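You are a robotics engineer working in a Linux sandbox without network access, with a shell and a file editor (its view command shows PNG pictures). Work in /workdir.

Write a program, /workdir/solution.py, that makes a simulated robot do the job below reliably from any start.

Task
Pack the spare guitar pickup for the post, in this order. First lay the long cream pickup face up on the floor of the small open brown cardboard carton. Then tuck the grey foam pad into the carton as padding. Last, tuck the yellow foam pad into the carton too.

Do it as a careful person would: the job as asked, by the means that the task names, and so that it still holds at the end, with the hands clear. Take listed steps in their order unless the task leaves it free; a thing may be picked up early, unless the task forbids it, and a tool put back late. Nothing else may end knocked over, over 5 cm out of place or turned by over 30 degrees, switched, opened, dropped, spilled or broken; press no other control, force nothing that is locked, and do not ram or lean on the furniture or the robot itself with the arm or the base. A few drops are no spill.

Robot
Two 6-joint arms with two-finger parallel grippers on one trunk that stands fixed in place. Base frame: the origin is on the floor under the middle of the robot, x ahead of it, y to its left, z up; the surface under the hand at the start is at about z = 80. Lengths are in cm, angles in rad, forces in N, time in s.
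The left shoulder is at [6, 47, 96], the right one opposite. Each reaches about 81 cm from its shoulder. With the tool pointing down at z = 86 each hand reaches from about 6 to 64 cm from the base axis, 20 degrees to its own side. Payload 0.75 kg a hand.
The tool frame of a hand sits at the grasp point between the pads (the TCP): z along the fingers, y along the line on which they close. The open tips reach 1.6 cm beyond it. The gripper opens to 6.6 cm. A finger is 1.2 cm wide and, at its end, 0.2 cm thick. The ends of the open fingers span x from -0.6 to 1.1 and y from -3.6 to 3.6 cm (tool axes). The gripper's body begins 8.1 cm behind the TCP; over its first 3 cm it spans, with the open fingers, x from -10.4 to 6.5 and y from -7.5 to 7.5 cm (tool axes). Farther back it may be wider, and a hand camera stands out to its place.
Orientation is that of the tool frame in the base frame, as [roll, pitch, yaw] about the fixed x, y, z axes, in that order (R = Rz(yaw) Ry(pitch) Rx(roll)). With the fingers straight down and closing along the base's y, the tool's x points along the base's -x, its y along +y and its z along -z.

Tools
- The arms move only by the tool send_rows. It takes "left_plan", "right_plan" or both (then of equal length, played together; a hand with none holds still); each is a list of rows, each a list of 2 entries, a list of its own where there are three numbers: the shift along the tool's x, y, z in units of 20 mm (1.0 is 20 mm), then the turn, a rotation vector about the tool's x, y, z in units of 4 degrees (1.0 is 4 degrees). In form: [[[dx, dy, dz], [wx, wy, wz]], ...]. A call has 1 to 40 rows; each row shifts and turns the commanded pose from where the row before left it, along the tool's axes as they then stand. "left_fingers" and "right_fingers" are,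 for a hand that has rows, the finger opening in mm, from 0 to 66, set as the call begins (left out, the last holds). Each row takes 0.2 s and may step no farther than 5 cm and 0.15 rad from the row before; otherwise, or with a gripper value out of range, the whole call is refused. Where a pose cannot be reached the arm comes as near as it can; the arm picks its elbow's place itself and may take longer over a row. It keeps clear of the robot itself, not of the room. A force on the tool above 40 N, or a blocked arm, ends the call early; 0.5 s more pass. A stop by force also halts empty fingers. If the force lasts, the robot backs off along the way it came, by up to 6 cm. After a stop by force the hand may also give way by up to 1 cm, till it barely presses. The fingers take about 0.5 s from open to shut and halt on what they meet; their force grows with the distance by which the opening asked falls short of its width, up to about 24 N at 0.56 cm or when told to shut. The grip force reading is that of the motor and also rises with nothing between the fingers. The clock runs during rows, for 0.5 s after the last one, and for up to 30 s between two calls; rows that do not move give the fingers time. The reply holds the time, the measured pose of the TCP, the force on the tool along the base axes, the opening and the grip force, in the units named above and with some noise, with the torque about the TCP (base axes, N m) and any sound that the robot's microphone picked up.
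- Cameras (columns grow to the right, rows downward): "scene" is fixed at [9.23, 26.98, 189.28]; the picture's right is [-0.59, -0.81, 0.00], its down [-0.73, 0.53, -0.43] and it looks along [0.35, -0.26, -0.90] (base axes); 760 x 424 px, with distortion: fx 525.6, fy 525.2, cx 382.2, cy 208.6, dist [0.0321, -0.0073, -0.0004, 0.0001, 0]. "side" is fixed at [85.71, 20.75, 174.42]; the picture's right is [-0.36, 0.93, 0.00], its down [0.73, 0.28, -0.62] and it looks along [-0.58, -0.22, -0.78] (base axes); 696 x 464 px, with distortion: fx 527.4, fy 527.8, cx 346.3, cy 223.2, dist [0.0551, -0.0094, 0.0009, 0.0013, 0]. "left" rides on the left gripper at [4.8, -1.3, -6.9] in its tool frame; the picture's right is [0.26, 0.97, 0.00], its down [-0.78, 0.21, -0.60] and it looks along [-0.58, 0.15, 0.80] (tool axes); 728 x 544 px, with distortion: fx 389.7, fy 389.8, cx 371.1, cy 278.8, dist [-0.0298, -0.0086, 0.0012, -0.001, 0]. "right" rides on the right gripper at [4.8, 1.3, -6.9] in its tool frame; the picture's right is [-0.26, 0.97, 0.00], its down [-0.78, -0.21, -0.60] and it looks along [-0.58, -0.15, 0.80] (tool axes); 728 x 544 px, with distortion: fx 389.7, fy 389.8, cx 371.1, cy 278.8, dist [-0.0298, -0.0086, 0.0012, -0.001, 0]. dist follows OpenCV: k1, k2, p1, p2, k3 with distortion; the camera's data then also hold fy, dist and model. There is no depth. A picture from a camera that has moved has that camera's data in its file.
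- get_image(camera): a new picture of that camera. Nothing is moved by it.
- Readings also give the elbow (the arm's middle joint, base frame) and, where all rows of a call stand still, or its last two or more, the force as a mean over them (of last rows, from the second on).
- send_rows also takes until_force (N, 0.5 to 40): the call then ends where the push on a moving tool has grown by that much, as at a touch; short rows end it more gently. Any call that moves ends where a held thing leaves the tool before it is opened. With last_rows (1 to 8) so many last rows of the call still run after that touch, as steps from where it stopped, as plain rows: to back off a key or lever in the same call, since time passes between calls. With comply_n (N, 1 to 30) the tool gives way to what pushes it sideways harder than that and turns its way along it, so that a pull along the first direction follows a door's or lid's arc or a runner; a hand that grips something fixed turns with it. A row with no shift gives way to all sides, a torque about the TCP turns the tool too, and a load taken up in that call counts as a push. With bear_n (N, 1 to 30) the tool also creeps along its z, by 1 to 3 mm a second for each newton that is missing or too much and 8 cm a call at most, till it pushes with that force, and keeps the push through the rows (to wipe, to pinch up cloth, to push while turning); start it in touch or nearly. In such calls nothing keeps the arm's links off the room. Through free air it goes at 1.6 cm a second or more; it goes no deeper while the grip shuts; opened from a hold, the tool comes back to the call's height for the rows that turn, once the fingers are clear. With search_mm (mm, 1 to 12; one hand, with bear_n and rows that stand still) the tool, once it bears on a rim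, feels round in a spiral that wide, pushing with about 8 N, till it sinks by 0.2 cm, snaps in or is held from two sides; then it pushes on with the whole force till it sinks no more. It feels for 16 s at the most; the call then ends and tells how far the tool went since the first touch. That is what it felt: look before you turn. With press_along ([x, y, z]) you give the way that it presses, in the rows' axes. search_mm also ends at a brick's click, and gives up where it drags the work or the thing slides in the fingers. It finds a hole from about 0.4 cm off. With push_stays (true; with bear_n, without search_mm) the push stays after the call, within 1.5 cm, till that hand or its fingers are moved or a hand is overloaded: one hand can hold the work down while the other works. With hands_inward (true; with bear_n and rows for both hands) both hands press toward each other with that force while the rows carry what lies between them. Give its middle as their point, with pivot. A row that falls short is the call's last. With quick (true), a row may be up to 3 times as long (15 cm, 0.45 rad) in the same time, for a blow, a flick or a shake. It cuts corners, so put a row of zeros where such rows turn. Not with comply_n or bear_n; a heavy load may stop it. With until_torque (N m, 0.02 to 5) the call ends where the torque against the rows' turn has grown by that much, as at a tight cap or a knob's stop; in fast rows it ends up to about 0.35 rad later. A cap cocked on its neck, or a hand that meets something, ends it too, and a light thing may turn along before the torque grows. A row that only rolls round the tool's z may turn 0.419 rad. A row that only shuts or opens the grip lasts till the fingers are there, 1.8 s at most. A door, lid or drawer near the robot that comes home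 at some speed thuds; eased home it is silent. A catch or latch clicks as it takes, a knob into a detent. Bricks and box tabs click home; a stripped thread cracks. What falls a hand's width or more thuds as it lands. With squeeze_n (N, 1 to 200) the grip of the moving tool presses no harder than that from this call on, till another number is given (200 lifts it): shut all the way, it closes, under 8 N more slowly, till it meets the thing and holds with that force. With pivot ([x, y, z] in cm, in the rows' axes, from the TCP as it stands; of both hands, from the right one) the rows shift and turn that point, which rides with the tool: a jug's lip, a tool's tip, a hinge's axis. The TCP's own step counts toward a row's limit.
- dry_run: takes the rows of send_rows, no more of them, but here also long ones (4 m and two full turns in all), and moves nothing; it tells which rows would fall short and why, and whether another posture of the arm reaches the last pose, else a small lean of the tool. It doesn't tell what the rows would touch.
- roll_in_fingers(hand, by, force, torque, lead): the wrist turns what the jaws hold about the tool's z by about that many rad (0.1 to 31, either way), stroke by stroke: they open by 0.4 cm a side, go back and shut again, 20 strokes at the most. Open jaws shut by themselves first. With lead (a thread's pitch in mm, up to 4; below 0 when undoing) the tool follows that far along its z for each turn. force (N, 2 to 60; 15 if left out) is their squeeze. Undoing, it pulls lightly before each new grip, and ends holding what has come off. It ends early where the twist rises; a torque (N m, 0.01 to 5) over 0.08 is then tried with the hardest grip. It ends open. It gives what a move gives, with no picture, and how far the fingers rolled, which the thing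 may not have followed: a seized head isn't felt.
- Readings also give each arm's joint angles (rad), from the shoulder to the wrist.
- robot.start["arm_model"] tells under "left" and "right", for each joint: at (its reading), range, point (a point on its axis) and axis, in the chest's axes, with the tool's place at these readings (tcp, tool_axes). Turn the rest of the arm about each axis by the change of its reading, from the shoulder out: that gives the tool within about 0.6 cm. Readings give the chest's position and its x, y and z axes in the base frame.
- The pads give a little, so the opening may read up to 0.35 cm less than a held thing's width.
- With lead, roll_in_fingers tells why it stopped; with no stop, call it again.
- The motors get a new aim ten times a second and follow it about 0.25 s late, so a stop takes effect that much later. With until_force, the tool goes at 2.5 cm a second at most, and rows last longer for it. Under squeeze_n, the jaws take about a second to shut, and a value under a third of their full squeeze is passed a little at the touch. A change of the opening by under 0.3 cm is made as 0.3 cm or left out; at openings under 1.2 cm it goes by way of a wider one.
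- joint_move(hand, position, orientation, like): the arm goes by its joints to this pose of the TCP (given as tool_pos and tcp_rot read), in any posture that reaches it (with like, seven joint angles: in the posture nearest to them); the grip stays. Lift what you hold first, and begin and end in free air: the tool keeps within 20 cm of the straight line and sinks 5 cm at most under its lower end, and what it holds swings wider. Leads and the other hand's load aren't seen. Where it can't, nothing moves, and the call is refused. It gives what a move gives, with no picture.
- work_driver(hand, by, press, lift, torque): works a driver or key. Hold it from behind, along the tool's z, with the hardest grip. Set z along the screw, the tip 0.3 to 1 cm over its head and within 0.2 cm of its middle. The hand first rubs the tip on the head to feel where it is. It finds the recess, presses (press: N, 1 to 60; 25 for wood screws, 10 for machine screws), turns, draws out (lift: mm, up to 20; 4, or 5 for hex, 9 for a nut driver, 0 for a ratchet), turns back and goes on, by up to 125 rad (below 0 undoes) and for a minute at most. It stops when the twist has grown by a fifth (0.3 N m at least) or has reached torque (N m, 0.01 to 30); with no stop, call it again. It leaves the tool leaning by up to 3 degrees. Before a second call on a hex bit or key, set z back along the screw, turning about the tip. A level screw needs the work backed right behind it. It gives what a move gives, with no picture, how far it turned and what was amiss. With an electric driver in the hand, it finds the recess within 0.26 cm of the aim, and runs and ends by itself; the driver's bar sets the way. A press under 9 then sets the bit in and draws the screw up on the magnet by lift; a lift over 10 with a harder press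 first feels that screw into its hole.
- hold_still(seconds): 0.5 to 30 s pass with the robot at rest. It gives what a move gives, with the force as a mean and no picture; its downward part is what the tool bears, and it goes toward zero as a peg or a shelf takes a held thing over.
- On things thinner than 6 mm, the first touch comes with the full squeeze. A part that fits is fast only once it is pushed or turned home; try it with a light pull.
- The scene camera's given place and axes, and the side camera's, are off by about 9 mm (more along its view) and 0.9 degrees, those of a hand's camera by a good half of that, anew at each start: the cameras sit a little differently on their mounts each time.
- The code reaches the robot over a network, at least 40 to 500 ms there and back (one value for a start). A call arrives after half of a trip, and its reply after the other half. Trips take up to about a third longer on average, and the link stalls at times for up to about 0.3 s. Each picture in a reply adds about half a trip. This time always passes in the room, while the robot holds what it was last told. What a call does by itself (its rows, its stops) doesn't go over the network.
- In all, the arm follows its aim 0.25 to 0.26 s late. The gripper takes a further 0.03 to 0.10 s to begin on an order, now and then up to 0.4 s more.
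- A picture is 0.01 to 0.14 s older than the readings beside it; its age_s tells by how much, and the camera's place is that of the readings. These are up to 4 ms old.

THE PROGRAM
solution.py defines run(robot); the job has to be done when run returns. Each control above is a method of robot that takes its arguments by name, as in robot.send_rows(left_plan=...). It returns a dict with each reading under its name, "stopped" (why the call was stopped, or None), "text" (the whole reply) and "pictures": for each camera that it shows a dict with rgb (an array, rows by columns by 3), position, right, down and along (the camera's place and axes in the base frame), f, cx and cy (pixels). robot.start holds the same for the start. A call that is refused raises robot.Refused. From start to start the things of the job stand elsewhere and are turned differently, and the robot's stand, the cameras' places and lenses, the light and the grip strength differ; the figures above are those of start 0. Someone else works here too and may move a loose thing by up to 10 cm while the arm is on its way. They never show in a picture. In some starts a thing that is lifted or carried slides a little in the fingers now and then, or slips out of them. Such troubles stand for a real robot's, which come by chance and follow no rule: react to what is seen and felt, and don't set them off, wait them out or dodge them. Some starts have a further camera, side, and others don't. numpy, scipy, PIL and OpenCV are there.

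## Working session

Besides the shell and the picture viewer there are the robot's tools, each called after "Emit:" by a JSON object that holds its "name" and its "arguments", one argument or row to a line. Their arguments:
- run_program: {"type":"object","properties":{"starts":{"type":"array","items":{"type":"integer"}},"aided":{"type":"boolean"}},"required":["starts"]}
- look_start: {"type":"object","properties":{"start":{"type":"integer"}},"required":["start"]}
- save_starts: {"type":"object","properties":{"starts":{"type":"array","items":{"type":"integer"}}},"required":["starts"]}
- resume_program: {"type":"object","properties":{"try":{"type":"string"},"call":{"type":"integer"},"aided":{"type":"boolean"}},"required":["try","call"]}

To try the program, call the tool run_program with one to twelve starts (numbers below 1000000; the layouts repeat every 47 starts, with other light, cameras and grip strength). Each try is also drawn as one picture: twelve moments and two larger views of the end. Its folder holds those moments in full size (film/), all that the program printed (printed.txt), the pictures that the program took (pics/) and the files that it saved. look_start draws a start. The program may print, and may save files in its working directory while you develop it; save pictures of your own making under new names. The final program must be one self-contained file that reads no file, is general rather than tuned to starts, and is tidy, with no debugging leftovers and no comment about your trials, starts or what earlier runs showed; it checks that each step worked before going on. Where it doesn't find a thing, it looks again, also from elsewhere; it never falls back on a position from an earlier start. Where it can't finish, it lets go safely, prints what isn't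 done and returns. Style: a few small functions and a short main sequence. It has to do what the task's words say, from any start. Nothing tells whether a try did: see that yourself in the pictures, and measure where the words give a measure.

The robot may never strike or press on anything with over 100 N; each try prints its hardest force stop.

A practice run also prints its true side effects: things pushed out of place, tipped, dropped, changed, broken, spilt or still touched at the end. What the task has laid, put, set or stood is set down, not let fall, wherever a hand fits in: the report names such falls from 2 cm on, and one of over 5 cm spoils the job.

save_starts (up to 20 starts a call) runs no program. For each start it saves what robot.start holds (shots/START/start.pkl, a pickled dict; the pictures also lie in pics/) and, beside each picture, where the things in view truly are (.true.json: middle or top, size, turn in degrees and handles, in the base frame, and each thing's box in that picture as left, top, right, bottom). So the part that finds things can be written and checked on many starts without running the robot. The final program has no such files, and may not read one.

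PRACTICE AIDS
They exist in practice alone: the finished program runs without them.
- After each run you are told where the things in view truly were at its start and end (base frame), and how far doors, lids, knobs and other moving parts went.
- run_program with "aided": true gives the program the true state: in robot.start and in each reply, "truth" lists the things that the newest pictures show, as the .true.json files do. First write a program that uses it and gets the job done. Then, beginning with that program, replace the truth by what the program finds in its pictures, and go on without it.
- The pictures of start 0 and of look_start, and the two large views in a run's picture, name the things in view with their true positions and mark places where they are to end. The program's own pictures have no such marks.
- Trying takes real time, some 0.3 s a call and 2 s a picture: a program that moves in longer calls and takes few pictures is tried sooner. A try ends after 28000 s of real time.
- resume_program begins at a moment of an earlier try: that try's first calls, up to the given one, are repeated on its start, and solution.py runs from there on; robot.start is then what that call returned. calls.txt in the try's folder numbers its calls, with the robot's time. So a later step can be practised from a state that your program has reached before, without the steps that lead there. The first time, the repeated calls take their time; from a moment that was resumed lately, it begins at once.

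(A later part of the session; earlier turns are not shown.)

Emit:
{"name": "run_program", "arguments": {
  "starts": [11,6,13],
  "aided": true
}}

```text
start 11: the program ran to its end; ended at 792 s after 448 calls; force stops 0; side effects: none; picture: runs/026_start11/film.png
truly, at the start (base frame, cm): cream spare pickup middle [34.3, -38.8, 80.7], turned 117.0 degrees; screw box top [48.2, -10.4, 80.4], turned -62.0 degrees; grey foam cleaning pad middle [36.7, 0.6, 81.4]; open screw carton middle [48.2, -10.4, 81.8], turned -62.0 degrees; yellow foam wax applicator middle [44.1, -40.4, 81.4]; first tuning peg middle [59.8, 28.5, 83.3], turned to 0.0 degrees (shut 0.0, open 360.0); cork-faced neck rest middle [65.0, 40.0, 81.8], turned -90.0 degrees; second tuning peg middle [59.8, 25.1, 83.3], turned to 0.0 degrees (shut 0.0, open 360.0); third tuning peg middle [59.8, 21.7, 83.3], turned to 0.0 degrees (shut 0.0, open 360.0); rubber stamp middle [55.0, -56.0, 83.9], turned -90.0 degrees; maple finish sample middle [62.0, -38.0, 80.6], turned -86.0 degrees; sixth tuning peg middle [70.2, 21.7, 83.3], turned to -0.0 degrees (shut 0.0, open 360.0); white index card middle [58.0, -24.0, 80.0], turned -90.0 degrees
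truly, at the end (base frame, cm): cream spare pickup middle [46.7, -12.7, 81.1], turned -63.0 degrees; screw box top [48.2, -10.7, 80.4], turned -63.0 degrees; grey foam cleaning pad middle [41.2, -13.4, 82.2]; open screw carton middle [48.2, -10.7, 81.8], turned -63.0 degrees; yellow foam wax applicator middle [44.1, -40.4, 81.4]; rubber stamp middle [55.0, -56.0, 83.9], turned -90.0 degrees; ink pad lid middle [53.5, -66.5, 81.4], turned to -0.0 degrees (shut 0.0, open 115.0); black ink pad middle [53.7, -66.5, 80.6], turned -90.0 degrees; maple finish sample middle [62.0, -38.0, 80.6], turned -86.0 degrees
truly, parts that move: first tuning peg turns from 0 (shut) to 360 (open) degrees: 0 at the start, 0 to 0 on the way, 0 at the end; second tuning peg turns from 0 (shut) to 360 (open) degrees: 0 at the start, 0 to 0 on the way, 0 at the end; third tuning peg turns from 0 (shut) to 360 (open) degrees: 0 at the start, 0 to 0 on the way, 0 at the end; sixth tuning peg turns from 0 (shut) to 360 (open) degrees: -0 at the start, -0 to -0 on the way, -0 at the end; ink pad lid turns from 0 (shut) to 115 (open) degrees: -0 at the start, -0 to -0 on the way, -0 at the end; control plate tone knob turns from 0 (shut) to 300 (open) degrees: 0 at the start, 0 to 0 on the way, 0 at the end; control plate volume knob turns from 0 (shut) to 300 (open) degrees: 0 at the start, 0 to 0 on the way, 0 at the end; third string post turns from 0 (shut) to 360 (open) degrees: 0 at the start, 0 to 0 on the way, 0 at the end
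#26 DROP pickup  carton [ 48.2 -10.4] 118 z81.8 | pick [-0.42  4.75] z80.7 yaw-1 top81.5 0
#26 Trying again: fake
#42 DRAG 2.8  carton [ 48.2 -10.4] 118 z81.8 | pick [-0.23  7.03] z80.7 yaw-2 top81.5 0
#58 DROP pickup  carton [ 48.2 -10.4] 118 z81.8 | pick [ 0.34 -0.86] z81.1 yaw4 top81.9 180
#58 Trying again: fake
#195 DROP grey pad  carton [ 48.2 -10.7] 117 z81.8 | pick [-1.1   2.24] z81.1 yaw-0 top81.9 0 | grey [0.76 5.67] z81.4 yaw0 top82.8 
#195 Trying again: fake
#211 DRAG 2.8  carton [ 48.2 -10.7] 117 z81.8 | pick [-1.1   2.24] z81.1 yaw-0 top81.9 0 | grey [0.77 7.46] z82.2 yaw1 top84.3 
#213 Trying again: the grey pad is not where it was
#218 Trying again: the grey pad is not where it was
#229 Trying again: the grey pad is not where it was
#240 Trying again: the grey pad is not where it was
#251 Trying again: the grey pad is not where it was
#262 Trying again: the grey pad is not where it was
#289 Trying again: the grey pad is nowhere to be seen
#317 Trying again: the grey pad is not where it was
#344 Trying again: the grey pad is nowhere to be seen
#370 Trying again: the grey pad is nowhere to be seen
#396 Trying again: the grey pad is nowhere to be seen
#422 Trying again: the grey pad is nowhere to be seen
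#448 Trying again: the grey pad is nowhere to be seen
#448 Not done, still to go into the carton: grey pad, yellow pad
end t792 right TRUTH carton [ 48.2 -10.7] 117 z81.8 | pick [-1.1   2.24] z81.1 yaw-0 top81.9 0 | grey [0.77 7.46] z82.2 yaw1 top84.3

start 6: the program ran to its end; ended at 1245 s after 651 calls; force stops 0; side effects: none; picture: runs/026_start6/film.png
truly, at the start (base frame, cm): cream spare pickup middle [40.4, -10.0, 80.7], turned -86.0 degrees; screw box top [51.1, 13.2, 80.4], turned 44.0 degrees; grey foam cleaning pad middle [47.9, 29.7, 81.4]; open screw carton middle [51.1, 13.2, 81.8], turned 44.0 degrees; yellow foam wax applicator middle [48.0, -11.6, 81.4]; nine volt battery middle [36.5, 18.9, 80.8], turned -90.0 degrees; third tuning peg middle [64.8, 26.7, 83.3], turned to 0.0 degrees (shut 0.0, open 360.0); second tuning peg middle [64.8, 30.1, 83.3], turned to 0.0 degrees (shut 0.0, open 360.0); third string post middle [67.9, 26.7, 85.7], turned to 0.0 degrees (shut 0.0, open 360.0); first tuning peg middle [64.8, 33.5, 83.3], turned to 0.0 degrees (shut 0.0, open 360.0); second string post middle [67.9, 30.1, 85.7], turned to 0.0 degrees (shut 0.0, open 360.0); first string post middle [67.9, 33.5, 85.7], turned to 0.0 degrees (shut 0.0, open 360.0); sixth string post middle [72.1, 26.7, 85.7], turned to -0.0 degrees (shut 0.0, open 360.0); black test probe middle [69.5, 13.0, 80.6], turned -90.0 degrees; fifth string post middle [72.1, 30.1, 85.7], turned to -0.0 degrees (shut 0.0, open 360.0); fourth string post middle [72.1, 33.5, 85.7], turned to -0.0 degrees (shut 0.0, open 360.0)
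truly, at the end (base frame, cm): cream spare pickup middle [49.4, 14.2, 81.1], turned -134.0 degrees; screw box top [51.7, 13.6, 80.4], turned 48.0 degrees; grey foam cleaning pad middle [47.8, 17.8, 82.0]; open screw carton middle [51.7, 13.6, 81.8], turned 48.0 degrees; yellow foam wax applicator middle [48.0, -11.6, 81.4]; nine volt battery middle [36.5, 18.9, 80.8], turned -90.0 degrees; rubber stamp middle [60.0, -51.0, 83.9], turned -90.0 degrees; ink pad lid middle [58.5, -61.5, 81.4], turned to -0.0 degrees (shut 0.0, open 115.0); black ink pad middle [58.7, -61.5, 80.6], turned -90.0 degrees
truly, parts that move: third tuning peg turns from 0 (shut) to 360 (open) degrees: 0 at the start, 0 to 0 on the way, 0 at the end; second tuning peg turns from 0 (shut) to 360 (open) degrees: 0 at the start, 0 to 0 on the way, 0 at the end; third string post turns from 0 (shut) to 360 (open) degrees: 0 at the start, 0 to 0 on the way, 0 at the end; first tuning peg turns from 0 (shut) to 360 (open) degrees: 0 at the start, 0 to 0 on the way, 0 at the end; second string post turns from 0 (shut) to 360 (open) degrees: 0 at the start, 0 to 0 on the way, 0 at the end; first string post turns from 0 (shut) to 360 (open) degrees: 0 at the start, 0 to 0 on the way, 0 at the end; sixth string post turns from 0 (shut) to 360 (open) degrees: -0 at the start, -0 to -0 on the way, -0 at the end; fifth string post turns from 0 (shut) to 360 (open) degrees: -0 at the start, -0 to -0 on the way, -0 at the end
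#39 Trying again: the left arm stopped: stopped in row 8 (left hand): the held thing left the tool; the commanded pose is now the measured one
#55 Trying again: the left arm stopped: stopped in row 8 (left hand): the held thing left the tool; the commanded pose is now the measured one
#105 Trying again: the left arm stopped: stopped in row 8 (left hand): the held thing left the tool; the commanded pose is now the measured one
#152 Trying again: the left arm stopped: stopped in row 1 (left hand): the held thing left the tool; the commanded pose is now the measured one
#189 Trying again: the left arm stopped: stopped in row 6 (left hand): the held thing left the tool; the commanded pose is now the measured one
#210 DROP pickup  carton [51.2 13.1] 44 z81.8 | pick [-0.65  4.8 ] z80.7 yaw-4 top81.5 0
#210 Trying again: fake
#226 DRAG 2.8  carton [51.2 13. ] 43 z81.8 | pick [-0.32  7.28] z80.7 yaw-2 top81.5 0
#246 DROP pickup  carton [51.7 12.8] 44 z81.8 | pick [-0.67 -1.85] z81.3 yaw-4 top82.5 96
#246 Trying again: fake
#331 DROP grey pad  carton [51.9 12.4] 45 z81.8 | pick [-1.13  2.26] z81.1 yaw-1 top81.9 0 | grey [1.27 5.66] z81.4 yaw1 top82.8 
#331 Trying again: fake
#347 DRAG 2.7  carton [51.9 12.4] 45 z81.8 | pick [-1.13  2.26] z81.1 yaw-1 top81.9 0 | grey [1.41 5.66] z81.4 yaw-1 top82.8 
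#360 DRAG 2.7  carton [51.9 12.4] 45 z81.8 | pick [-1.13  2.26] z81.1 yaw-1 top81.9 0 | grey [1.48 5.73] z81.4 yaw2 top82.8 
#372 Trying again: the grey pad is not in the fingers
#379 Trying again: the grey pad is not where it was
#390 Trying again: the grey pad is not where it was
#417 Trying again: the grey pad is nowhere to be seen
#443 Trying again: the grey pad is nowhere to be seen
#469 Trying again: the grey pad is nowhere to be seen
#495 Trying again: the grey pad is nowhere to be seen
#521 Trying again: the grey pad is nowhere to be seen
#547 Trying again: the grey pad is nowhere to be seen
#573 Trying again: the grey pad is nowhere to be seen
#599 Trying again: the grey pad is nowhere to be seen
#625 Trying again: the grey pad is nowhere to be seen
#651 Trying again: the grey pad is nowhere to be seen
#651 Not done, still to go into the carton: grey pad, yellow pad
end t1245 left TRUTH carton [51.7 13.6] 48 z81.8 | pick [-1.09  2.11] z81.1 yaw-2 top81.9 0 | grey [0.51 5.71] z82.0 yaw-17 top84.0

start 13: the program ran to its end; ended at 667 s after 531 calls; force stops 0; side effects: none; picture: runs/026_start13/film.png
truly, at the start (base frame, cm): cream spare pickup middle [35.5, -29.2, 80.7], turned 130.0 degrees; screw box top [45.7, -1.3, 80.4], turned 65.0 degrees; grey foam cleaning pad middle [47.9, 16.4, 81.4]; open screw carton middle [45.7, -1.3, 81.8], turned 65.0 degrees; yellow foam wax applicator middle [38.9, -20.2, 81.4]; nine volt battery middle [31.5, -0.8, 80.8], turned -90.0 degrees; third tuning peg middle [59.8, 26.7, 83.3], turned to 0.0 degrees (shut 0.0, open 360.0); third string post middle [62.9, 26.7, 85.7], turned to 0.0 degrees (shut 0.0, open 360.0); second tuning peg middle [59.8, 30.1, 83.3], turned to 0.0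 degrees (shut 0.0, open 360.0); black test probe middle [64.5, 13.0, 80.6], turned -90.0 degrees; red test probe middle [64.5, 5.0, 80.6], turned -90.0 degrees; white index card middle [58.0, -19.0, 80.0], turned -90.0 degrees; second string post middle [62.9, 30.1, 85.7], turned to 0.0 degrees (shut 0.0, open 360.0); first tuning peg middle [59.8, 33.5, 83.3], turned to 0.0 degrees (shut 0.0, open 360.0); sixth string post middle [67.1, 26.7, 85.7], turned to -0.0 degrees (shut 0.0, open 360.0); first string post middle [62.9, 33.5, 85.7], turned to 0.0 degrees (shut 0.0, open 360.0)
truly, at the end (base frame, cm): cream spare pickup middle [44.2, -2.2, 81.1], turned -116.0 degrees; screw box top [46.5, -2.5, 80.4], turned 64.0 degrees; grey foam cleaning pad middle [46.9, -4.8, 81.8]; open screw carton middle [46.5, -2.5, 81.8], turned 64.0 degrees; yellow foam wax applicator middle [48.7, 0.0, 82.0]; rubber stamp middle [55.0, -51.0, 83.9], turned -90.0 degrees; ink pad lid middle [53.5, -61.5, 81.4], turned to -0.0 degrees (shut 0.0, open 115.0); black ink pad middle [53.7, -61.5, 80.6], turned -90.0 degrees
truly, parts that move: third tuning peg turns from 0 (shut) to 360 (open) degrees: 0 at the start, 0 to 0 on the way, 0 at the end; third string post turns from 0 (shut) to 360 (open) degrees: 0 at the start, 0 to 0 on the way, 0 at the end; second tuning peg turns from 0 (shut) to 360 (open) degrees: 0 at the start, 0 to 0 on the way, 0 at the end; second string post turns from 0 (shut) to 360 (open) degrees: 0 at the start, 0 to 0 on the way, 0 at the end; first tuning peg turns from 0 (shut) to 360 (open) degrees: 0 at the start, 0 to 0 on the way, 0 at the end; sixth string post turns from 0 (shut) to 360 (open) degrees: -0 at the start, -0 to -0 on the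 way, -0 at the end; first string post turns from 0 (shut) to 360 (open) degrees: 0 at the start, 0 to 0 on the way, 0 at the end; ink pad lid turns from 0 (shut) to 115 (open) degrees: -0 at the start, -0 to -0 on the way, -0 at the end
4 z81.8 | pick [-0.02 -2.46] z81.3 yaw-0 top82.5 97
#107 Trying again: a finger is blocked on its way down to the pickup
#126 DRAG 1.2  carton [45.8 -1.3] 64 z81.8 | pick [-0.02 -2.46] z81.3 yaw-0 top82.5 97
#137 DRAG 1.3  carton [46.  -1.3] 65 z81.8 | pick [ 0.02 -2.42] z81.3 yaw0 top82.5 97
#146 Trying again: a finger is blocked on its way down to the pickup
#165 DRAG 1.3  carton [46.1 -1.1] 65 z81.8 | pick [-0.02 -2.33] z81.3 yaw0 top82.5 97
#176 DRAG 1.3  carton [46.1 -1.1] 65 z81.8 | pick [ 0.26 -1.98] z81.3 yaw-2 top82.5 97
#277 DROP grey pad  carton [46.2 -1.2] 66 z81.8 | pick [-0.66  2.22] z81.1 yaw-1 top81.9 0 | grey [0.01 6.13] z81.4 yaw-3 top82.8 
#277 Trying again: fake
#293 DRAG 2.4  carton [46.2 -1.2] 66 z81.8 | pick [-0.66  2.22] z81.1 yaw-1 top81.9 0 | grey [-0.09  6.09] z81.4 yaw-2 top82.8 
#306 DRAG 2.5  carton [46.2 -1.2] 66 z81.8 | pick [-0.66  2.22] z81.1 yaw-1 top81.9 0 | grey [0.09 5.95] z81.4 yaw-3 top82.8 
#318 Trying again: the grey pad is not in the fingers
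#334 DRAG 1.9  carton [45.3 -1.4] 62 z81.8 | pick [-0.73  2.22] z81.1 yaw0 top81.9 0 | grey [-0.3   6.75] z81.4 yaw7 top82.8 
#347 DRAG 1.9  carton [45.3 -1.4] 62 z81.8 | pick [-0.73  2.22] z81.1 yaw0 top81.9 0 | grey [-0.35  6.84] z81.4 yaw10 top82.8 
#398 DROP yellow pad  carton [46. -2.] 66 z81.8 | pick [-0.62  2.13] z81.1 yaw-0 top81.9 0 | grey [-2.02 -1.12] z81.8 yaw-0 top83.2  | yell [-0.52  6.34] z81.4 yaw-8 top82.8 
#398 Trying again: fake
#414 DRAG 2.9  carton [46. -2.] 66 z81.8 | pick [-0.62  2.13] z81.1 yaw-0 top81.9 0 | grey [-2.02 -1.12] z81.8 yaw-0 top83.2  | yell [-0.48  6.24] z81.4 yaw-5 top82.8 
#427 DRAG 2.9  carton [46. -2.] 66 z81.8 | pick [-0.62  2.13] z81.1 yaw-0 top81.9 0 | grey [-2.02 -1.12] z81.8 yaw-0 top83.2  | yell [-0.26  6.23] z81.4 yaw-1 top82.8 
#441 Trying again: the yellow pad is not in the fingers
#457 DRAG 1.9  carton [45.4 -2.2] 62 z81.8 | pick [-0.73  2.22] z81.1 yaw0 top81.9 0 | grey [-2.03 -1.08] z81.8 yaw-1 top83.2  | yell [-0.5   7.32] z81.4 yaw6 top82.8 
#470 DRAG 2.0  carton [45.4 -2.2] 62 z81.8 | pick [-0.73  2.22] z81.1 yaw0 top81.9 0 | grey [-2.03 -1.08] z81.8 yaw-1 top83.2  | yell [-0.5   7.32] z81.4 yaw6 top82.8 
#483 Trying again: the right arm stopped: stopped in row 2 (right hand): the held thing left the tool; the commanded pose is now the measured one
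end t667 right TRUTH carton [46.5 -2.5] 64 z81.8 | pick [-0.74  2.2 ] z81.1 yaw-0 top81.9 0 | grey [-1.89 -1.37] z81.8 yaw-0 top83.2  | yell [ 3.21 -0.88] z82.0 yaw2 top83.6
```

```bash
cd /workdir/dev; cat vis.py find.py
```

```text
"""Packs the guitar pickup, then the grey pad, then the yellow pad into the carton.

The fixed cameras show roughly where things lie; a hand's camera then fits each shape's edges for the exact pose.
The pickup goes along one long wall, the grey pad beside it and the yellow pad across the free end.
Lengths are in cm, angles in rad, and poses are 4 x 4 matrices in the base frame.
"""
from collections import namedtuple
from functools import cached_property

import cv2
import numpy as np
from scipy.ndimage import map_coordinates
from scipy.optimize import least_squares
from scipy.spatial.transform import Rotation

BENCH = 80.0
UP = np.array([0.0, 0.0, 1.0])

# length, width, height, radius: a box with rounded corners; foot: the height at which its sides begin to show.
# colour: ranges of log brightness, red/green and blue/green against the bench; fade: how fast likeness ends beyond them.
# mix, gamma: RGB weights and curve under which the edges stand out; solid: the sides do so too, not only the top;
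# glare: how much brighter than read a burnt-out pixel counts.
Shape = namedtuple("Shape", "name length width height radius foot colour mix gamma solid glare fade",
                   defaults=[1.0, False, 0.0, (0.2, 0.07, 0.08)])
CARTON = Shape("carton", 11.2, 7.2, 3.6, 1.0, 0.0, ((-0.7, 0.9), (0.13, 0.4), (-0.45, -0.17)), (1.5, 0, -1.5), solid=True)
PICKUP = Shape("pickup", 7.05, 1.84, 1.45, 0.91, 0.2, ((0.45, 2), (-0.06, 0.06), (-0.14, 0.04)), (0, 0, 1))
GREY = Shape("grey pad", 5.97, 3.97, 2.8, 0.2, 0.1, ((0.38, 1), (-0.07, 0.0), (0.01, 0.1)), (0, 0, 1))
YELLOW = Shape("yellow pad", 4.04, 5.04, 2.8, 0.2, 0.1, ((0.3, 2), (-0.08, 0.08), (-0.6, -0.12)), (-1, 2.5, -1), 0.1, True, 0.7)
ON_SIDE = PICKUP._replace(name="pickup on its side", width=1.25, height=1.8, radius=0.1, foot=0.6)
FACE_DOWN = Shape("pickup on its face", 8.4, 2.1, 1.55, 1.04, 1.3, ((-0.9, 0.3), (-0.06, -0.01), (0.03, 0.09)),
                  (-7, -0.45, 7), 0.1, fade=(0.2, 0.03, 0.03))

# ends, sides: the shares of these edges that were met where they are in view; seen: the share in view.
Fit = namedtuple("Fit", "shape pose ends sides seen")


class Trouble(Exception):
    """A step did not come off as planned."""


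# ---------------------------------------------------------------- geometry

def pose(at=(0, 0, 0), axes=None):
    T = np.eye(4)
    T[:3, 3] = at
    if axes is not None:
        T[:3, :3] = axes
    return T


def turn(vector):
    return Rotation.from_rotvec(vector).as_matrix()


def turn_of(R):
    return Rotation.from_matrix(R[:3, :3]).as_rotvec()


def flat(at, yaw):
    return pose(at, turn(UP * yaw))


def yaw_of(T):
    return np.arctan2(T[1, 0], T[0, 0])


def tilt_of(T):
    return np.arccos(np.clip(T[2, 2], -1, 1))


def carry(T, points):
    return np.asarray(points, float) @ T[:3, :3].T + T[:3, 3]


def inv(T):
    return np.linalg.inv(T)


def length(v):
    return float(np.linalg.norm(v))


def apart(A, B):
    return length(A[:2, 3] - B[:2, 3])


def wrapped(angle, period=2 * np.pi):
    return (angle + period / 2) % period - period / 2


def aligned(T, like):
    """A symmetric thing's pose, laid level and with its ends named as in another pose."""
    return flat(T[:3, 3], yaw_of(like) + wrapped(yaw_of(T) - yaw_of(like), np.pi))


def nudged(T, x):
    """T shifted and turned, both in its own axes."""
    return T @ pose(x[:3], turn(x[3:]))


def outline(shape, count=120):
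    """Evenly spaced points on the foot of a shape and their outward normals."""
    a = np.linspace(0, 2 * np.pi, 64, endpoint=False) + np.pi / 64
    normal = np.c_[np.cos(a), np.sin(a)]
    ring = np.sign(normal) * (np.array([shape.length, shape.width]) / 2 - shape.radius) + shape.radius * normal
    ring = np.vstack([ring, ring[:1]])
    run = np.r_[0, np.cumsum(np.linalg.norm(np.diff(ring, axis=0), axis=1))]
    s = (np.arange(count) + 0.5) * run[-1] / count
    side = np.diff(ring, axis=0)[np.searchsorted(run, s) - 1]
    side /= np.linalg.norm(side, axis=1)[:, None]
    zero = np.zeros(count)
    return np.c_[np.interp(s, run, ring[:, 0]), np.interp(s, run, ring[:, 1]), zero], np.c_[side[:, 1], -side[:, 0], zero]


# ---------------------------------------------------------------- pictures

class View:
    """A picture, its camera's pose and the pixels that hide what lies behind them."""

    def __init__(self, picture, place=None):
        self.lens = picture
        self.place = place
        if place is None:
            axes = np.array([picture["right"], picture["down"], picture["along"]]).T
            self.place = pose(picture["position"], Rotation.from_matrix(axes).as_matrix())
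        self.rgb = cv2.GaussianBlur(picture["rgb"].astype(np.float32), (0, 0), 0.8)
        self.hidden = np.zeros(self.rgb.shape[:2], np.uint8)

    def project(self, points, place=None):
        place = self.place if place is None else place
        q = (points - place[:3, 3]) @ place[:3, :3]
        depth = np.maximum(q[..., 2], 0.3)
        x, y = q[..., 0] / depth, q[..., 1] / depth
        k1, k2, p1, p2, k3 = self.lens.get("dist", [0] * 5)
        r = np.minimum(x * x + y * y, 2.0)
        gain = 1 + r * (k1 + r * (k2 + r * k3))
        u = x * gain + 2 * p1 * x * y + p2 * (r + 2 * x * x)
        v = y * gain + 2 * p2 * x * y + p1 * (r + 2 * y * y)
        f = self.lens["f"]
        return np.stack([f * u + self.lens["cx"], self.lens.get("fy", f) * v + self.lens["cy"]], -1)

    def shows(self, pixels):
        return sample(self.hidden, pixels, order=0, mode="constant", cval=1) == 0

    def hide(self, points, margin):
        hull = cv2.convexHull(self.project(points).clip(-9000, 9000).astype(np.int32))
        cv2.fillConvexPoly(self.hidden, hull, 1)
        cv2.polylines(self.hidden, [hull], True, 1, 2 * margin)

    @cached_property
    def bench(self):
        """The colour of the grey bench, as the white balance."""
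        pixels = self.rgb[::6, ::6][self.hidden[::6, ::6] == 0] + 1
        plain = pixels[(pixels.max(1) < 1.3 * pixels.min(1)) & (abs(pixels[:, 1] - 120) < 60)]
        return np.median(plain, 0) if len(plain) > 50 else np.full(3, 115.0)

    @cached_property
    def burnt(self):
        """How nearly each channel of each pixel is burnt out, from 0 to 1."""
        ceiling = np.percentile(self.rgb[::3, ::3], 99.8, axis=(0, 1)).clip(228, 252)
        return ((self.rgb - ceiling + 17) / 15).clip(0, 1)

    def contrast(self, shape):
        """A grey image in which a shape is brighter than what is around it."""
        light = self.rgb * (1 + shape.glare * self.burnt.min(2, keepdims=True)) / self.bench + 0.05
        return (light ** shape.gamma / shape.gamma @ shape.mix).astype(np.float32)


def sample(image, pixels, order=1, mode="nearest", cval=0):
    return map_coordinates(image, [pixels[..., 1], pixels[..., 0]], order=order, mode=mode, cval=cval)


def find_edges(view, image, pixels, ahead, outside, reach):
    """Along each normal, the nearby place where the image falls most steeply outward."""
    normal = (ahead - pixels)[:, ::-1] * [1, -1]
    normal *= np.sign(((outside - pixels) * normal).sum(1))[:, None]
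    normal /= np.linalg.norm(normal, axis=1)[:, None] + 1e-12
    steps = np.arange(-reach - 1.5, reach + 1.6, 0.5)
    line = pixels[:, None] + normal[:, None] * steps[:, None]
    values, seen = sample(image, line), view.shows(line)
    fall = (values[:, :-6] - values[:, 6:]) * (seen[:, :-6] & seen[:, 6:])
    best = (fall * (1 - 0.5 * (steps[3:-3] / reach) ** 2)).argmax(1)
    seen = view.shows(pixels + 2 * normal) & view.shows(pixels - 2 * normal)
    return pixels + normal * steps[3:-3][best][:, None], normal, seen, fall[np.arange(len(best)), best]


def fit_shape(view, shape, guess, reaches, lean, lift, shift):
    """Moves a shape from a guess onto its edges in the picture; lean, lift and shift are how far off the guess may be."""
    image, x = view.contrast(shape), np.zeros(6)
    spread = np.array([shift, shift, lift, lean, lean, 0.5])
    ring, normal = outline(shape)
    for reach in reaches:
        T = nudged(guess, x)
        facing = ((carry(inv(T), view.place[:3, 3]) - ring) * normal).sum(1) > 0
        levels = [ring + UP * shape.height, ring + UP * np.where(facing, shape.foot, shape.height)[:, None]]
        points, other = levels[::-1] if shape.solid else levels
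        pixels = [view.project(carry(T, points + 0.01 * d)) for d in (0, np.cross(UP, normal), normal)]
        edges, across, seen, fall = find_edges(view, image, *pixels, reach)

        def off(T, points):
            return ((view.project(carry(T, points)) - edges) * across).sum(1)

        def misses(x):
            miss = off(nudged(guess, x), points)[seen & (fall > 0.1)] / max(1.7, reach / 3.5)
            return np.r_[np.sign(miss) * np.sqrt(np.log1p(miss ** 2)) * min(1, 7 / reach), x / spread]

        if reach < 10:
            points = np.where((abs(off(T, other)) < abs(off(T, points)))[:, None], other, points)
        x = least_squares(misses, x, max_nfev=15).x
    met = seen & (fall > 0.1) & (abs(off(nudged(guess, x), points)) < 2.2)
    ends = abs(normal[:, 0]) > 0.7
    return Fit(shape, nudged(guess, x), *[met[part].sum() / max(seen[part].sum(), 5) for part in (ends, ~ends)], seen.mean())


# ---------------------------------------------------------------- fingers

# Corners of the +y finger of a shut gripper, in tool axes: outer ridge, tip and far inner edge.
FINGER_EDGES = np.array([[[1.467, 1.463, -1.4], [0.835, 0.229, 1.6]],
                         [[0.835, 0.05, 1.6], [-0.154, 0.05, 1.6]],
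                         [[-0.154, 0.044, 1.6], [-1.747, 0.472, -3.0]]])
FINGER_BODY = np.array([[0.835, 0.0, 1.6], [0.835, 0.23, 1.6], [-0.154, 0.0, 1.6], [-0.154, 0.23, 1.6],
                        [2.2, 0.6, -4.8], [2.2, 2.9, -4.8], [-2.4, 0.6, -4.8], [-2.4, 2.9, -4.8]])


def finger(points, opening, sign):
    return (points + [0, opening / 2, 0]) * [1, sign, 1]


def fit_mount(view, opening):
    """The hand camera's true place in the tool frame, from the outline of the open fingers."""
    t = np.linspace(0.1, 0.9, 12)[:, None, None]
    a, b = FINGER_EDGES[:, 0], FINGER_EDGES[:, 1]
    along, inner = (a + (b - a) * t).reshape(-1, 3), np.array([0.2, 0.5, -0.5])
    points = np.vstack([finger(along, opening, s) for s in (1, -1)])
    ahead = np.vstack([finger((a + (b - a) * (t + 0.001)).reshape(-1, 3), opening, s) for s in (1, -1)])
    outside = np.vstack([finger(along + 0.01 * (along - inner), opening, s) for s in (1, -1)])
    image = -np.log(view.rgb.max(2).clip(25, 110))
    normal = find_edges(view, image, *[view.project(p) for p in (points, ahead, outside)], 4)[1]
    shifts = np.stack(np.meshgrid(*[np.arange(-2, 2.01, 0.125)] * 3), -1).reshape(-1, 3)
    pixels, soft = view.project(points - shifts[:, None]), cv2.GaussianBlur(image, (0, 0), 3)
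    score = (sample(soft, pixels - 7 * normal) - sample(soft, pixels + 7 * normal)).clip(-0.5, 0.5).mean(1)
    guess, x = pose(shifts[score.argmax()]) @ view.place, np.zeros(6)
    for reach in (16, 10, 6, 4):
        pixels = [view.project(p, nudged(guess, x)) for p in (points, ahead, outside)]
        edges, across, seen, fall = find_edges(view, image, *pixels, reach)

        def misses(x):
            miss = ((view.project(points, nudged(guess, x)) - edges) * across).sum(1)
            return np.r_[miss[seen & (fall > 0.12)], x[3:] / 0.01]

        x = least_squares(misses, x, loss="soft_l1").x
    return nudged(guess, x), (abs(misses(x)[:-3]) < 1).sum() / len(points)


# ---------------------------------------------------------------- finding

PLAIN = ((-0.3, 0.35), (-0.06, 0.06), (-0.08, 0.08))  # the colour of the bare bench
CELL = 0.25  # the grid of the map of the bench
MAP = np.stack(np.meshgrid(np.arange(16, 70, CELL), np.arange(-62, 62, CELL), indexing="ij"), -1)


def likeness(view, colour, fade=CARTON.fade):
    """How well each pixel suits a colour; a channel that is burnt out may stand for any brighter value."""
    burnt = np.moveaxis(view.burnt > 0.33, -1, 0) * (colour[0][0] > -0.3)
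    least = r, g, b = np.moveaxis(np.log((view.rgb + 1) / view.bench), -1, 0)
    R, G, B = least + burnt
    like = 1 - 0.25 * burnt.all(0)
    for (low, high), under, over, blur in zip(colour, (G, R - g, B - g), (g, r - G, b - G), fade):
        like = like * (1 - np.maximum(low - under, over - high) / blur).clip(0, 1)
    return (like * (view.hidden == 0)).astype(np.float32)


def from_above(view, image, height):
    """An image redrawn on the map, as if all in it lay at one height over the bench."""
    pixels = view.project(np.dstack([MAP, np.full(MAP.shape[:2], BENCH + height)]))
    return cv2.remap(image, pixels.clip(-9, 9000).astype(np.float32), None, cv2.INTER_LINEAR)


def overlay(plan, shape, yaw, inner, outer):
    """At every place of the map, the mean over a band that follows a shape's outline."""
    steps = np.arange(-34, 35) * CELL
    local = abs(np.stack(np.meshgrid(steps, steps, indexing="ij"), -1) @ turn(UP * yaw)[:2, :2])
    local -= np.array([shape.length, shape.width]) / 2 - shape.radius
    out = np.linalg.norm(local.clip(0), axis=-1) + local.max(-1).clip(None, 0) - shape.radius
    band = ((out > inner) & (out < outer)).astype(np.float32)
    return cv2.filter2D(plan, -1, band / band.sum(), borderType=cv2.BORDER_CONSTANT)


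def candidates(view, shape, foot=0.0):
    """The likeliest places of a shape in a picture, as (score, pose)."""
    like = likeness(view, shape.colour, shape.fade)
    top = from_above(view, like, foot + shape.height)
    body, rim = (np.minimum(top, from_above(view, like, 0)), -0.7) if shape is CARTON else (top, -9)
    yaws = np.arange(0, np.pi, np.pi / 24)
    scores = np.array([overlay(top, shape, a, rim, 0) - 1.5 * overlay(body, shape, a, 0.4, 1.5) for a in yaws])
    best, found = scores.max(0) - 0.04 * (abs(MAP[..., 0] - 40) - 15).clip(0), []
    for _ in range(3):
        i, j = np.unravel_index(best.argmax(), best.shape)
        found.append((best[i, j], flat([*MAP[i, j], BENCH + foot], yaws[scores[:, i, j].argmax()])))
        best[np.linalg.norm(MAP - MAP[i, j], axis=-1) < 0.7 * max(shape.length, shape.width)] = -1
    return found


def coloured(view, shape, T):
    """The share of a shape's top that shows its colour."""
    ring = outline(shape, 40)[0]
    rings = [ring * share for share in ((0.96,) if shape is CARTON else (0.5, 0.8))]
    pixels = view.project(carry(T, np.vstack(rings) + UP * shape.height))
    seen = view.shows(pixels)
    return sample(likeness(view, shape.colour, shape.fade), pixels[seen]).sum() / max(seen.sum(), 5)


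def even(view, shape, T):
    """Whether a pad's top is lit alike from end to end; it is not where a tipped pad's side was taken for part of it."""
    strips = np.array([[[x, y, shape.height] for y in (-1.5, -0.5, 0.5, 1.5)] for x in (-1.5, 0, 1.5)])
    light = sample(view.rgb[..., 1], view.project(carry(T, strips))).mean(1)
    return light.min() > 0.9 * light.max()


def cover(view, shape, T, longer):
    """Blanks a thing out of a picture."""
    ring = outline(shape._replace(length=shape.length + longer), 24)[0]
    view.hide(carry(T, np.vstack([ring, ring + UP * shape.height])), 6)


def recognise(view, shapes, guess, need=0.65, tint=0.3, radius=20, lean=0.06, lift=0.6, shift=3.0):
    """The best fit of one of the shapes near a guess or, failing that, elsewhere in the picture; None if there is none."""
    def guesses():
        for shape in shapes:
            yield shape, guess, (12, 7, 4)
            yield shape, guess, (40, 28, 20, 12, 7, 4)
            for score, T in candidates(view, shape, guess[2, 3] - BENCH):
                if score > 0.3 and apart(T, guess) < radius:
                    for yaw in (0, np.pi / 2) if shape.length < 1.52 * shape.width else (0,):
                        yield shape, aligned(T @ flat([0, 0, 0], yaw), guess), (28, 20, 12, 7, 4)

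    best = None
    for shape, T, reaches in guesses():
        fit = fit_shape(view, shape, T, reaches, lean, lift, shift)
        likely = fit.seen > 0.3 and tilt_of(fit.pose) < 0.08 + 3.5 * lean and fit.pose[2, 3] > T[2, 3] - 3 * lift
        if likely and min(fit.ends, fit.sides) > need and coloured(view, shape, fit.pose) >= tint:
            best, need = fit, min(fit.ends, fit.sides)
            if need > 0.85:
                break
    return best


def base_side(view, T):
    """The side, along its y, on which the dark base plate juts from the ends of a pickup that lies on its side."""
    darkest = cv2.erode(view.rgb.max(2), np.ones((7, 7)))
    ears = np.array([[x, 0.7, 1.15] for x in (-4.0, -3.8, 3.9, 4.1)])
    return min((1, -1), key=lambda side: sample(darkest, view.project(carry(T, ears * [1, side, 1]))).mean())
```

```bash
cd /workdir/runs/026_start6; grep -n "hold\|==\|>>" log.txt | head -90 | cut -c1-220
```

```text
1:#0 t0 == search 
5:#4 t7 == survey pickup
8:#6 t14 == fetch pickup
12:#11 t25 == pick_up right pickup 
19:#19 t35    hold pickup [ 0.02 -0.    0.03] [ 0. -1. -0.] e1.00 s1.00 col0.89 in_hand [ 0.32 -0.    2.07] true [ 0.32 -0.05  1.43] 0
21:#21 t38    hold pickup [ 0.01 -0.05 -0.01] [-2. -3.  0.] e0.82 s1.00 col0.85 in_hand [ 0.32 -0.    2.07] true [ 0.29 -0.04  1.41] 0
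22:#21 t38 == spot right   
24:#21 t38 == set_down right  
33:#30 t59 == pick_up left pickup 
40:#38 t69    hold pickup [0.04 0.04 0.01] [ 2. -1. -1.] e1.00 s1.00 col0.95 in_hand [ 0.28 -0.    2.1 ] true [ 0.29 -0.18  1.36] 0
54:#39 t72 >> Trying again: the left arm stopped: stopped in row 8 (left hand): the held thing left the tool; the commanded pose is now the measured one
55:#39 t72 == recover
57:#40 t74 == survey pickup
62:#42 t79 == fetch pickup
67:#46 t89 == pick_up left pickup 
74:#54 t99    hold pickup [ 0.02 -0.02  0.05] [-1. -1. -1.] e0.86 s0.89 col0.59 in_hand [0.31 0.   2.09] true [ 0.33 -0.13  1.34] 0
88:#55 t102 >> Trying again: the left arm stopped: stopped in row 8 (left hand): the held thing left the tool; the commanded pose is now the measured one
89:#55 t102 == recover
91:#56 t104 == survey pickup
96:#58 t110 == fetch pickup
104:#67 t132 == roll_over right  
109:#71 t137 == pinch right 
114:#77 t146    hold pickup [-0.28  0.4   0.68] [13. -2. -6.] e0.14 s0.28 col0.00 in_hand [0.34 0.   2.45] true [0.43 0.02 1.65] 179
116:#79 t150    hold pickup [-0.26  0.06  0.9 ] [-2. -3. -4.] e0.32 s0.29 col0.00 in_hand [0.34 0.   2.45] true [0.37 0.14 1.77] 172
117:#79 t150 == spot right   
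119:#79 t150 == set_down right  
132:#94 t188 == roll_over left  
137:#98 t193 == pinch left 
142:#104 t202    hold pickup [-0.06 -0.43 -0.64] [-26. -11.  -4.] e0.59 s0.89 col0.41 in_hand [0.34 0.   2.5 ] true [0.24 0.05 1.33] 100
156:#105 t205 >> Trying again: the left arm stopped: stopped in row 8 (left hand): the held thing left the tool; the commanded pose is now the measured one
157:#105 t205 == recover
159:#106 t207 == survey pickup
164:#108 t210 == fetch pickup
168:#113 t222 == roll_over left  
173:#117 t227 == pinch left 
178:#123 t236    hold pickup [-0.77 -0.16  1.11] [ 2. -1.  0.] e0.14 s0.34 col0.00 in_hand [0.34 0.   2.45] true [0.15 0.09 1.17] 180
180:#125 t239    hold pickup [0. 0. 0.] [-0. -0. -0.] e0.00 s0.00 col0.00 in_hand [0.34 0.   2.45] true [0.18 0.03 1.2 ] 173
181:#125 t239 == spot left   
183:#125 t239 == set_down left  
195:#139 t266 == roll_over left  
200:#143 t271 == pinch left 
205:#149 t280    hold pickup [-0.12 -0.52 -0.28] [-28.  -5.  -2.] e0.64 s0.94 col0.47 in_hand [0.34 0.   2.5 ] true [ 0.27 -0.02  1.18] 100
207:#151 t284    hold pickup [-0.09 -0.46 -0.42] [-30.  -6.  -1.] e0.59 s0.85 col0.53 in_hand [0.34 0.   2.5 ] true [ 0.28 -0.1   1.64] 109
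208:#151 t284 == spot left   
210:#151 t284 == set_down left  
224:#152 t286 >> Trying again: the left arm stopped: stopped in row 1 (left hand): the held thing left the tool; the commanded pose is now the measured one
225:#152 t286 == recover
227:#153 t287 == survey pickup
232:#155 t292 == fetch pickup
238:#162 t306 == pick_up left pickup 
245:#170 t315    hold pickup [-0.02 -0.01 -0.  ] [-1. -1. -1.] e1.00 s1.00 col0.53 in_hand [ 0.13 -0.    1.85] true [ 0.29 -0.02  1.18] 0
247:#172 t318    hold pickup [-0.11  0.04  0.16] [ 4.  1. -0.] e0.95 s1.00 col0.43 in_hand [ 0.13 -0.    1.85] true [ 0.32 -0.09  1.15] 1
248:#172 t318 == spot left   
250:#172 t318 == set_down left  
258:#180 t332 == pick_up left pickup 
265:#188 t342    hold pickup [0.08 0.03 0.11] [ 2. -2. -1.] e1.00 s1.00 col0.74 in_hand [ 0.26 -0.    1.72] true [ 0.35 -0.12  0.84] 2
279:#189 t345 >> Trying again: the left arm stopped: stopped in row 6 (left hand): the held thing left the tool; the commanded pose is now the measured one
280:#189 t345 == recover
282:#190 t347 == survey pickup
287:#192 t352 == fetch pickup
290:#194 t357 == pick_up left pickup 
297:#202 t367    hold pickup [ 0.01 -0.01  0.03] [-1. -1. -0.] e1.00 s1.00 col0.77 in_hand [0.27 0.   2.08] true [ 0.42 -0.11  1.35] 0
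299:#204 t370    hold pickup [ 0.02 -0.01  0.02] [-1. -1. -0.] e1.00 s1.00 col0.71 in_hand [0.27 0.   2.08] true [ 0.35 -0.1   1.23] 1
300:#204 t370 == put_in pickup 
305:#210 t383 >> Trying again: fake
306:#210 t383 == recover
308:#211 t384 == survey pickup
313:#213 t386 == fetch pickup
316:#215 t390 == pick_up left pickup 
321:#219 t394 == drag left pickup  
333:#234 t415    hold pickup [0.   0.02 0.1 ] [ 1. -0. -0.] e1.00 s1.00 col0.89 in_hand [ 0.19 -0.    2.15] true [0.28 0.07 1.36] 0
335:#236 t418    hold pickup [-0.    0.    0.11] [-0. -0. -0.] e1.00 s1.00 col0.87 in_hand [ 0.19 -0.    2.15] true [0.2  0.09 1.23] 0
336:#236 t418 == put_in pickup 
345:#246 t433 >> Trying again: fake
346:#246 t433 == recover
348:#247 t435 == survey pickup
353:#249 t436 == fetch pickup
359:#256 t451 == roll_over left  
364:#260 t456 == pinch left 
369:#266 t464    hold pickup [ 0.3  -0.23  0.09] [-23.  -6.  -2.] e0.64 s0.96 col0.70 in_hand [0.34 0.   2.5 ] true [-0.11  0.13  0.84] 102
371:#268 t467    hold pickup [ 0.21 -0.26  0.16] [-24.  -7.  -2.] e0.68 s0.97 col0.68 in_hand [0.34 0.   2.5 ] true [-0.01  0.06  0.82] 103
372:#268 t467 == spot left   
374:#268 t467 == set_down left  
383:#277 t486 == pick_up left pickup 
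390:#285 t495    hold pickup [ 0.03 -0.    0.06] [-0. -1. -0.] e1.00 s1.00 col0.66 in_hand [ 0.24 -0.    2.15] true [ 0.26 -0.08  1.38] 0
392:#287 t499    hold pickup [-0.11  0.07  0.2 ] [ 6. -1. -0.] e0.68 s1.00 col0.38 in_hand [ 0.24 -0.    2.15] true [ 0.38 -0.08  1.32] 1
393:#287 t499 == put_in pickup 
394:#287 t499 == hover left  
396:#289 t503    hold pickup [ 0.03  0.02 -0.19] [ 1. -0. -1.] e1.00 s1.00 col0.95 in_hand [ 0.24 -0.    2.15] true [0.18 0.08 1.5 ] 2
399:#291 t505    hold pickup [ 0.01  0.02 -0.01] [ 1. -0. -1.] e1.00 s1.00 col0.95 in_hand [0.21 0.   2.34] true [0.16 0.1  1.57] 2
```

```bash
cd /workdir/runs; for d in 0*_start*; do if [ -f $d/printed.txt ]; then n=$(grep -c "left the tool" $d/printed.txt); if [ $n -gt 0 ]; then echo -n "$d:$n "; fi; fi; done; echo; ls | wc -l
```

```text
004_start19:4 008_start16:1 010_start4:1 011_start1:1 011_start6:1 013_start16:1 013_start7:1 014_start12:2 015_start12:1 016_start7:3 018_start14:1 019_start27:1 020_start27:1 020_start31:1 021_start4:1 021_start5:1 021_start6:1 022_start2:1 023_start5:1 024_start2:1 024_start5:1 024_start6:2 025_start6:1 026_start13:1 026_start6:5 
91
```

```bash
cd /workdir/runs/026_start6; sed -n '33,56p;74,90p;142,157p;265,280p' log.txt | cut -c1-260; cd ..; grep -c "hold" 016_start7/log.txt; grep "left the tool" 016_start7/printed.txt 004_start19/printed.txt 024_start6/printed.txt 014_start12/printed.txt| cut -c1-160
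```

```text
#30 t59 == pick_up left pickup 
#31 t62    l to [35.6   1.03 87.02] err [-0.1   0.06  0.09] rot 0.3 tilt 0 F [-11.  19.  -1.] o 6.59 0.1
#32 t62    fit rec pickup [35.74  0.98 80.02] yaw -96 tilt 0.1 e1.00 s1.00 seen1.00 col0.83
#33 t64    l to [35.74  0.98 84.32] err [-0.12  0.1   0.06] rot 0.2 tilt 0 F [ 2. -4.  6.] o 3.4 0.0
#34 t64    fit rec pickup [35.71  0.97 80.08] yaw -96 tilt 0.1 e1.00 s1.00 seen1.00 col0.96
#35 t66    l to [35.71  0.97 80.58] err [ 0.05  0.03 -0.07] rot 0.2 tilt 0 F [ 2. -4.  5.] o 3.4 0.1
#36 t66    fit rec pickup [35.65  0.95 80.01] yaw -97 tilt 0.4 e1.00 s1.00 seen1.00 col1.00
#38 t69    hold pickup [0.04 0.04 0.01] [ 2. -1. -1.] e1.00 s1.00 col0.95 in_hand [ 0.28 -0.    2.1 ] true [ 0.29 -0.18  1.36] 0
#39 t72 TEXT clock: 72.0
left_tool_pos: [35.83, 0.79, 86.99]
left_tcp_rot: [3.124, -0.044, 1.457]
left_ft_force: [-6.0, 9.3, -2.0]
left_ft_torque: [-0.36, -0.27, 0.02]
left_opening: 1.49
left_gripper_force: 0.0
left_joint angles: [1.012, 0.815, 0.0, 0.932, -0.042, 1.417, -0.665]
left_elbow: [19.7, 25.0, 112.2]
right_tool_pos: [23.96, -49.83, 101.75]
right_tcp_rot: [-3.14, 0.041, -2.693]
right_ft_force: [1.5, -
#39 t72    l to [35.79  1.03 86.  ] err [ 0.07  0.11 -0.61] rot 0.7 tilt 0 F [-6.  9. -2.] o 1.49 0.0
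#39 t72 >> Trying again: the left arm stopped: stopped in row 8 (left hand): the held thing left the tool; the commanded pose is now the measured one
#39 t72 == recover
#40 t74    l to [35.86  1.15 88.  ] err [ 0.01 -0.03 -0.34] rot 0.5 tilt 1 F [-1.  2. -9.] o 1.49 0.0
#54 t99    hold pickup [ 0.02 -0.02  0.05] [-1. -1. -1.] e0.86 s0.89 col0.59 in_hand [0.31 0.   2.09] true [ 0.33 -0.13  1.34] 0
#55 t102 TEXT clock: 102.2
left_tool_pos: [35.75, 0.81, 87.38]
left_tcp_rot: [3.128, -0.056, 1.232]
left_ft_force: [-8.2, 13.0, -2.9]
left_ft_torque: [-0.38, -0.24, -0.01]
left_opening: 1.49
left_gripper_force: 0.0
left_joint angles: [1.018, 0.81, 0.0, 0.93, -0.054, 1.426, -0.885]
left_elbow: [19.59, 24.98, 112.38]
right_tool_pos: [23.94, -49.83, 101.71]
right_tcp_rot: [-3.14, 0.04, -2.691]
right_ft_force: [-0.
#55 t102    l to [35.92  1.07 86.  ] err [-0.08  0.08 -0.22] rot 0.8 tilt 0 F [-8. 13. -3.] o 1.49 0.0
#55 t102 >> Trying again: the left arm stopped: stopped in row 8 (left hand): the held thing left the tool; the commanded pose is now the measured one
#55 t102 == recover
#56 t104    l to [35.85  1.14 88.  ] err [-0.05  0.17 -0.32] rot 0.4 tilt 1 F [  6. -11.  -4.] o 1.49 0.0
#104 t202    hold pickup [-0.06 -0.43 -0.64] [-26. -11.  -4.] e0.59 s0.89 col0.41 in_hand [0.34 0.   2.5 ] true [0.24 0.05 1.33] 100
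#105 t205 TEXT clock: 205.2
left_tool_pos: [41.56, 4.34, 87.2]
left_tcp_rot: [-2.723, 0.007, 2.792]
left_ft_force: [8.5, -7.9, 2.3]
left_ft_torque: [0.31, 0.28, -0.17]
left_opening: 1.22
left_gripper_force: 0.1
left_joint angles: [0.742, 0.682, 0.0, 1.23, 0.435, 1.094, 0.215]
left_elbow: [23.38, 31.09, 115.5]
right_tool_pos: [24.37, -50.19, 101.98]
right_tcp_rot: [-3.128, 0.033, -2.688]
right_ft_force: [-0.4, -0
#105 t205    l to [41.15  3.68 86.  ] err [-0.17  0.1  -0.22] rot 0.5 tilt 27 F [ 8. -8.  2.] o 1.22 0.1
#105 t205 >> Trying again: the left arm stopped: stopped in row 8 (left hand): the held thing left the tool; the commanded pose is now the measured one
#105 t205 == recover
#188 t342    hold pickup [0.08 0.03 0.11] [ 2. -2. -1.] e1.00 s1.00 col0.74 in_hand [ 0.26 -0.    1.72] true [ 0.35 -0.12  0.84] 2
#189 t345 TEXT clock: 345.2
left_tool_pos: [35.61, 0.81, 85.45]
left_tcp_rot: [3.08, -0.031, 2.147]
left_ft_force: [-9.4, 15.2, -3.6]
left_ft_torque: [-0.35, -0.28, -0.07]
left_opening: 1.47
left_gripper_force: 0.1
left_joint angles: [1.023, 0.833, 0.0, 0.953, -0.061, 1.389, 0.038]
left_elbow: [19.71, 24.61, 111.81]
right_tool_pos: [24.37, -50.21, 101.95]
right_tcp_rot: [-3.126, 0.033, -2.688]
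right_ft_force: [0
#189 t345    l to [35.5   1.06 86.  ] err [-0.09  0.07 -2.14] rot 0.7 tilt 1 F [-9. 15. -4.] o 1.47 0.1
#189 t345 >> Trying again: the left arm stopped: stopped in row 6 (left hand): the held thing left the tool; the commanded pose is now the measured one
#189 t345 == recover
20
016_start7/printed.txt:#18 Trying again: the right arm stopped: stopped in row 8 (right hand): the held thing left the tool; the commanded pose is now the measu
016_start7/printed.txt:#32 Trying again: the right arm stopped: stopped in row 7 (right hand): the held thing left the tool; the commanded pose is now the measu
016_start7/printed.txt:#184 Trying again: the right arm stopped: stopped in row 4 (right hand): the held thing left the tool; the commanded pose is now the meas
004_start19/printed.txt:close 28 61.0 [28.97 -8.17 82.35] err [ 0.14 -0.01  0.02] dq [ 0.  1. -2.  1.  1.  0.] lag [-0. -4.  7.  9. -8. -5.] F [-1.8, -2.9, 0.5]
004_start19/printed.txt:close 24 62.1 [28.97 -8.17 82.35] err [0.22 0.06 0.  ] dq [ 0. -1.  2. -1. -5.  0.] lag [ 1. -4.  8.  8. -3. -4.] F [1.4, 0.9, 0.8] o 2.
004_start19/printed.txt:close 28 105.7 [ 28.69 -46.44  82.25] err [0.42 0.44 0.33] dq [0. 0. 0. 0. 0. 0.] lag [ -5.   9.   7. -25.   1.  18.] F [1.2, -0.1, -1.4
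004_start19/printed.txt:close 24 106.7 [ 28.69 -46.44  82.25] err [0.42 0.44 0.33] dq [ 0.  0.  0. -1.  0.  0.] lag [ -5.   9.   7. -25.   1.  18.] F [0.0, 0.6,
024_start6/printed.txt:#158 Trying again: the left arm stopped: stopped in row 8 (left hand): the held thing left the tool; the commanded pose is now the measur
024_start6/printed.txt:#172 Trying again: the left arm stopped: stopped in row 8 (left hand): the held thing left the tool; the commanded pose is now the measur
014_start12/printed.txt:#118 Trying again: the right arm stopped: stopped in row 15 (right hand): the held thing left the tool; the commanded pose is now the me
014_start12/printed.txt:#157 Trying again: the right arm stopped: stopped in row 8 (right hand): the held thing left the tool; the commanded pose is now the mea
```

```bash
cd /workdir/dev; grep -rn "PICKUP: Way\|PICKUP: *(\|squeeze" old/*/job.py old/*/arm.py 2>/dev/null | cut -c1-200; cat holds.py | head -30; grep -h "  [lr] to" ../runs/026_start6/log.txt | awk '{print $(NF-1),$NF}' | awk '$1>1 && $1<2' | sort | uniq -c | sort -k1 -n -r | head -12
```

```text
old/v10/job.py:11:WAYS = {PICKUP: Way(0.5, 3.4, 1.5, 0.0, (-0.5, 0.2), (-1.1, 2.25)),
old/v11/job.py:12:WAYS = {PICKUP: Way(0.5, 3.4, 1.5, 0.0, (-0.5, 0.2), (-1.1, 2.25)),
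old/v8/job.py:11:WAYS = {PICKUP: Way(0.5, 3.4, 0.0, (-0.5, 0.2), (-1.1, 2.25)),
old/v9/job.py:11:WAYS = {PICKUP: Way(0.5, 3.4, 0.0, 0.0, (-0.5, 0.2), (-1.1, 2.25)),
import sys,glob,re,numpy as np
for d in sorted(g for p in sys.argv[1:] for g in glob.glob(f'/workdir/runs/{p}_*')):
    first=None; out=[]
    for l in open(d+'/log.txt'):
        if '== pick_up' in l: first=None
        m=re.search(r'#(\d+).*hold (\w+).*?\[(.*?)\] \[(.*?)\] e(\S+) s(\S+).*true \[(.*?)\] ?(\S*)',l)
        if not m: continue
        t=np.array(m[7].split(),float); f=np.array(m[3].split(),float)
        if first is None: first,f0=t,f
        if abs(t-first).max()>.42 or (m[2]=='pickup' and int(m[8])>7): out.append(f'{m[1]} {m[2]} true{(t-first).round(1)} tilt{m[8]} fit{(f-f0).round(1)} [{m[4]}] e{m[5]} s{m[6]}')
    if out: print(d.split('/')[-1],*out,sep='\n   ')
      4 1.72 15.8
      4 1.72 15.6
      4 1.72 15.4
      4 1.49 0.0
      3 1.72 16.0
      3 1.22 0.0
      2 1.99 28.4
      2 1.72 15.9
      2 1.72 15.7
      2 1.72 15.5
      2 1.47 0.1
      1 1.99 28.3
```

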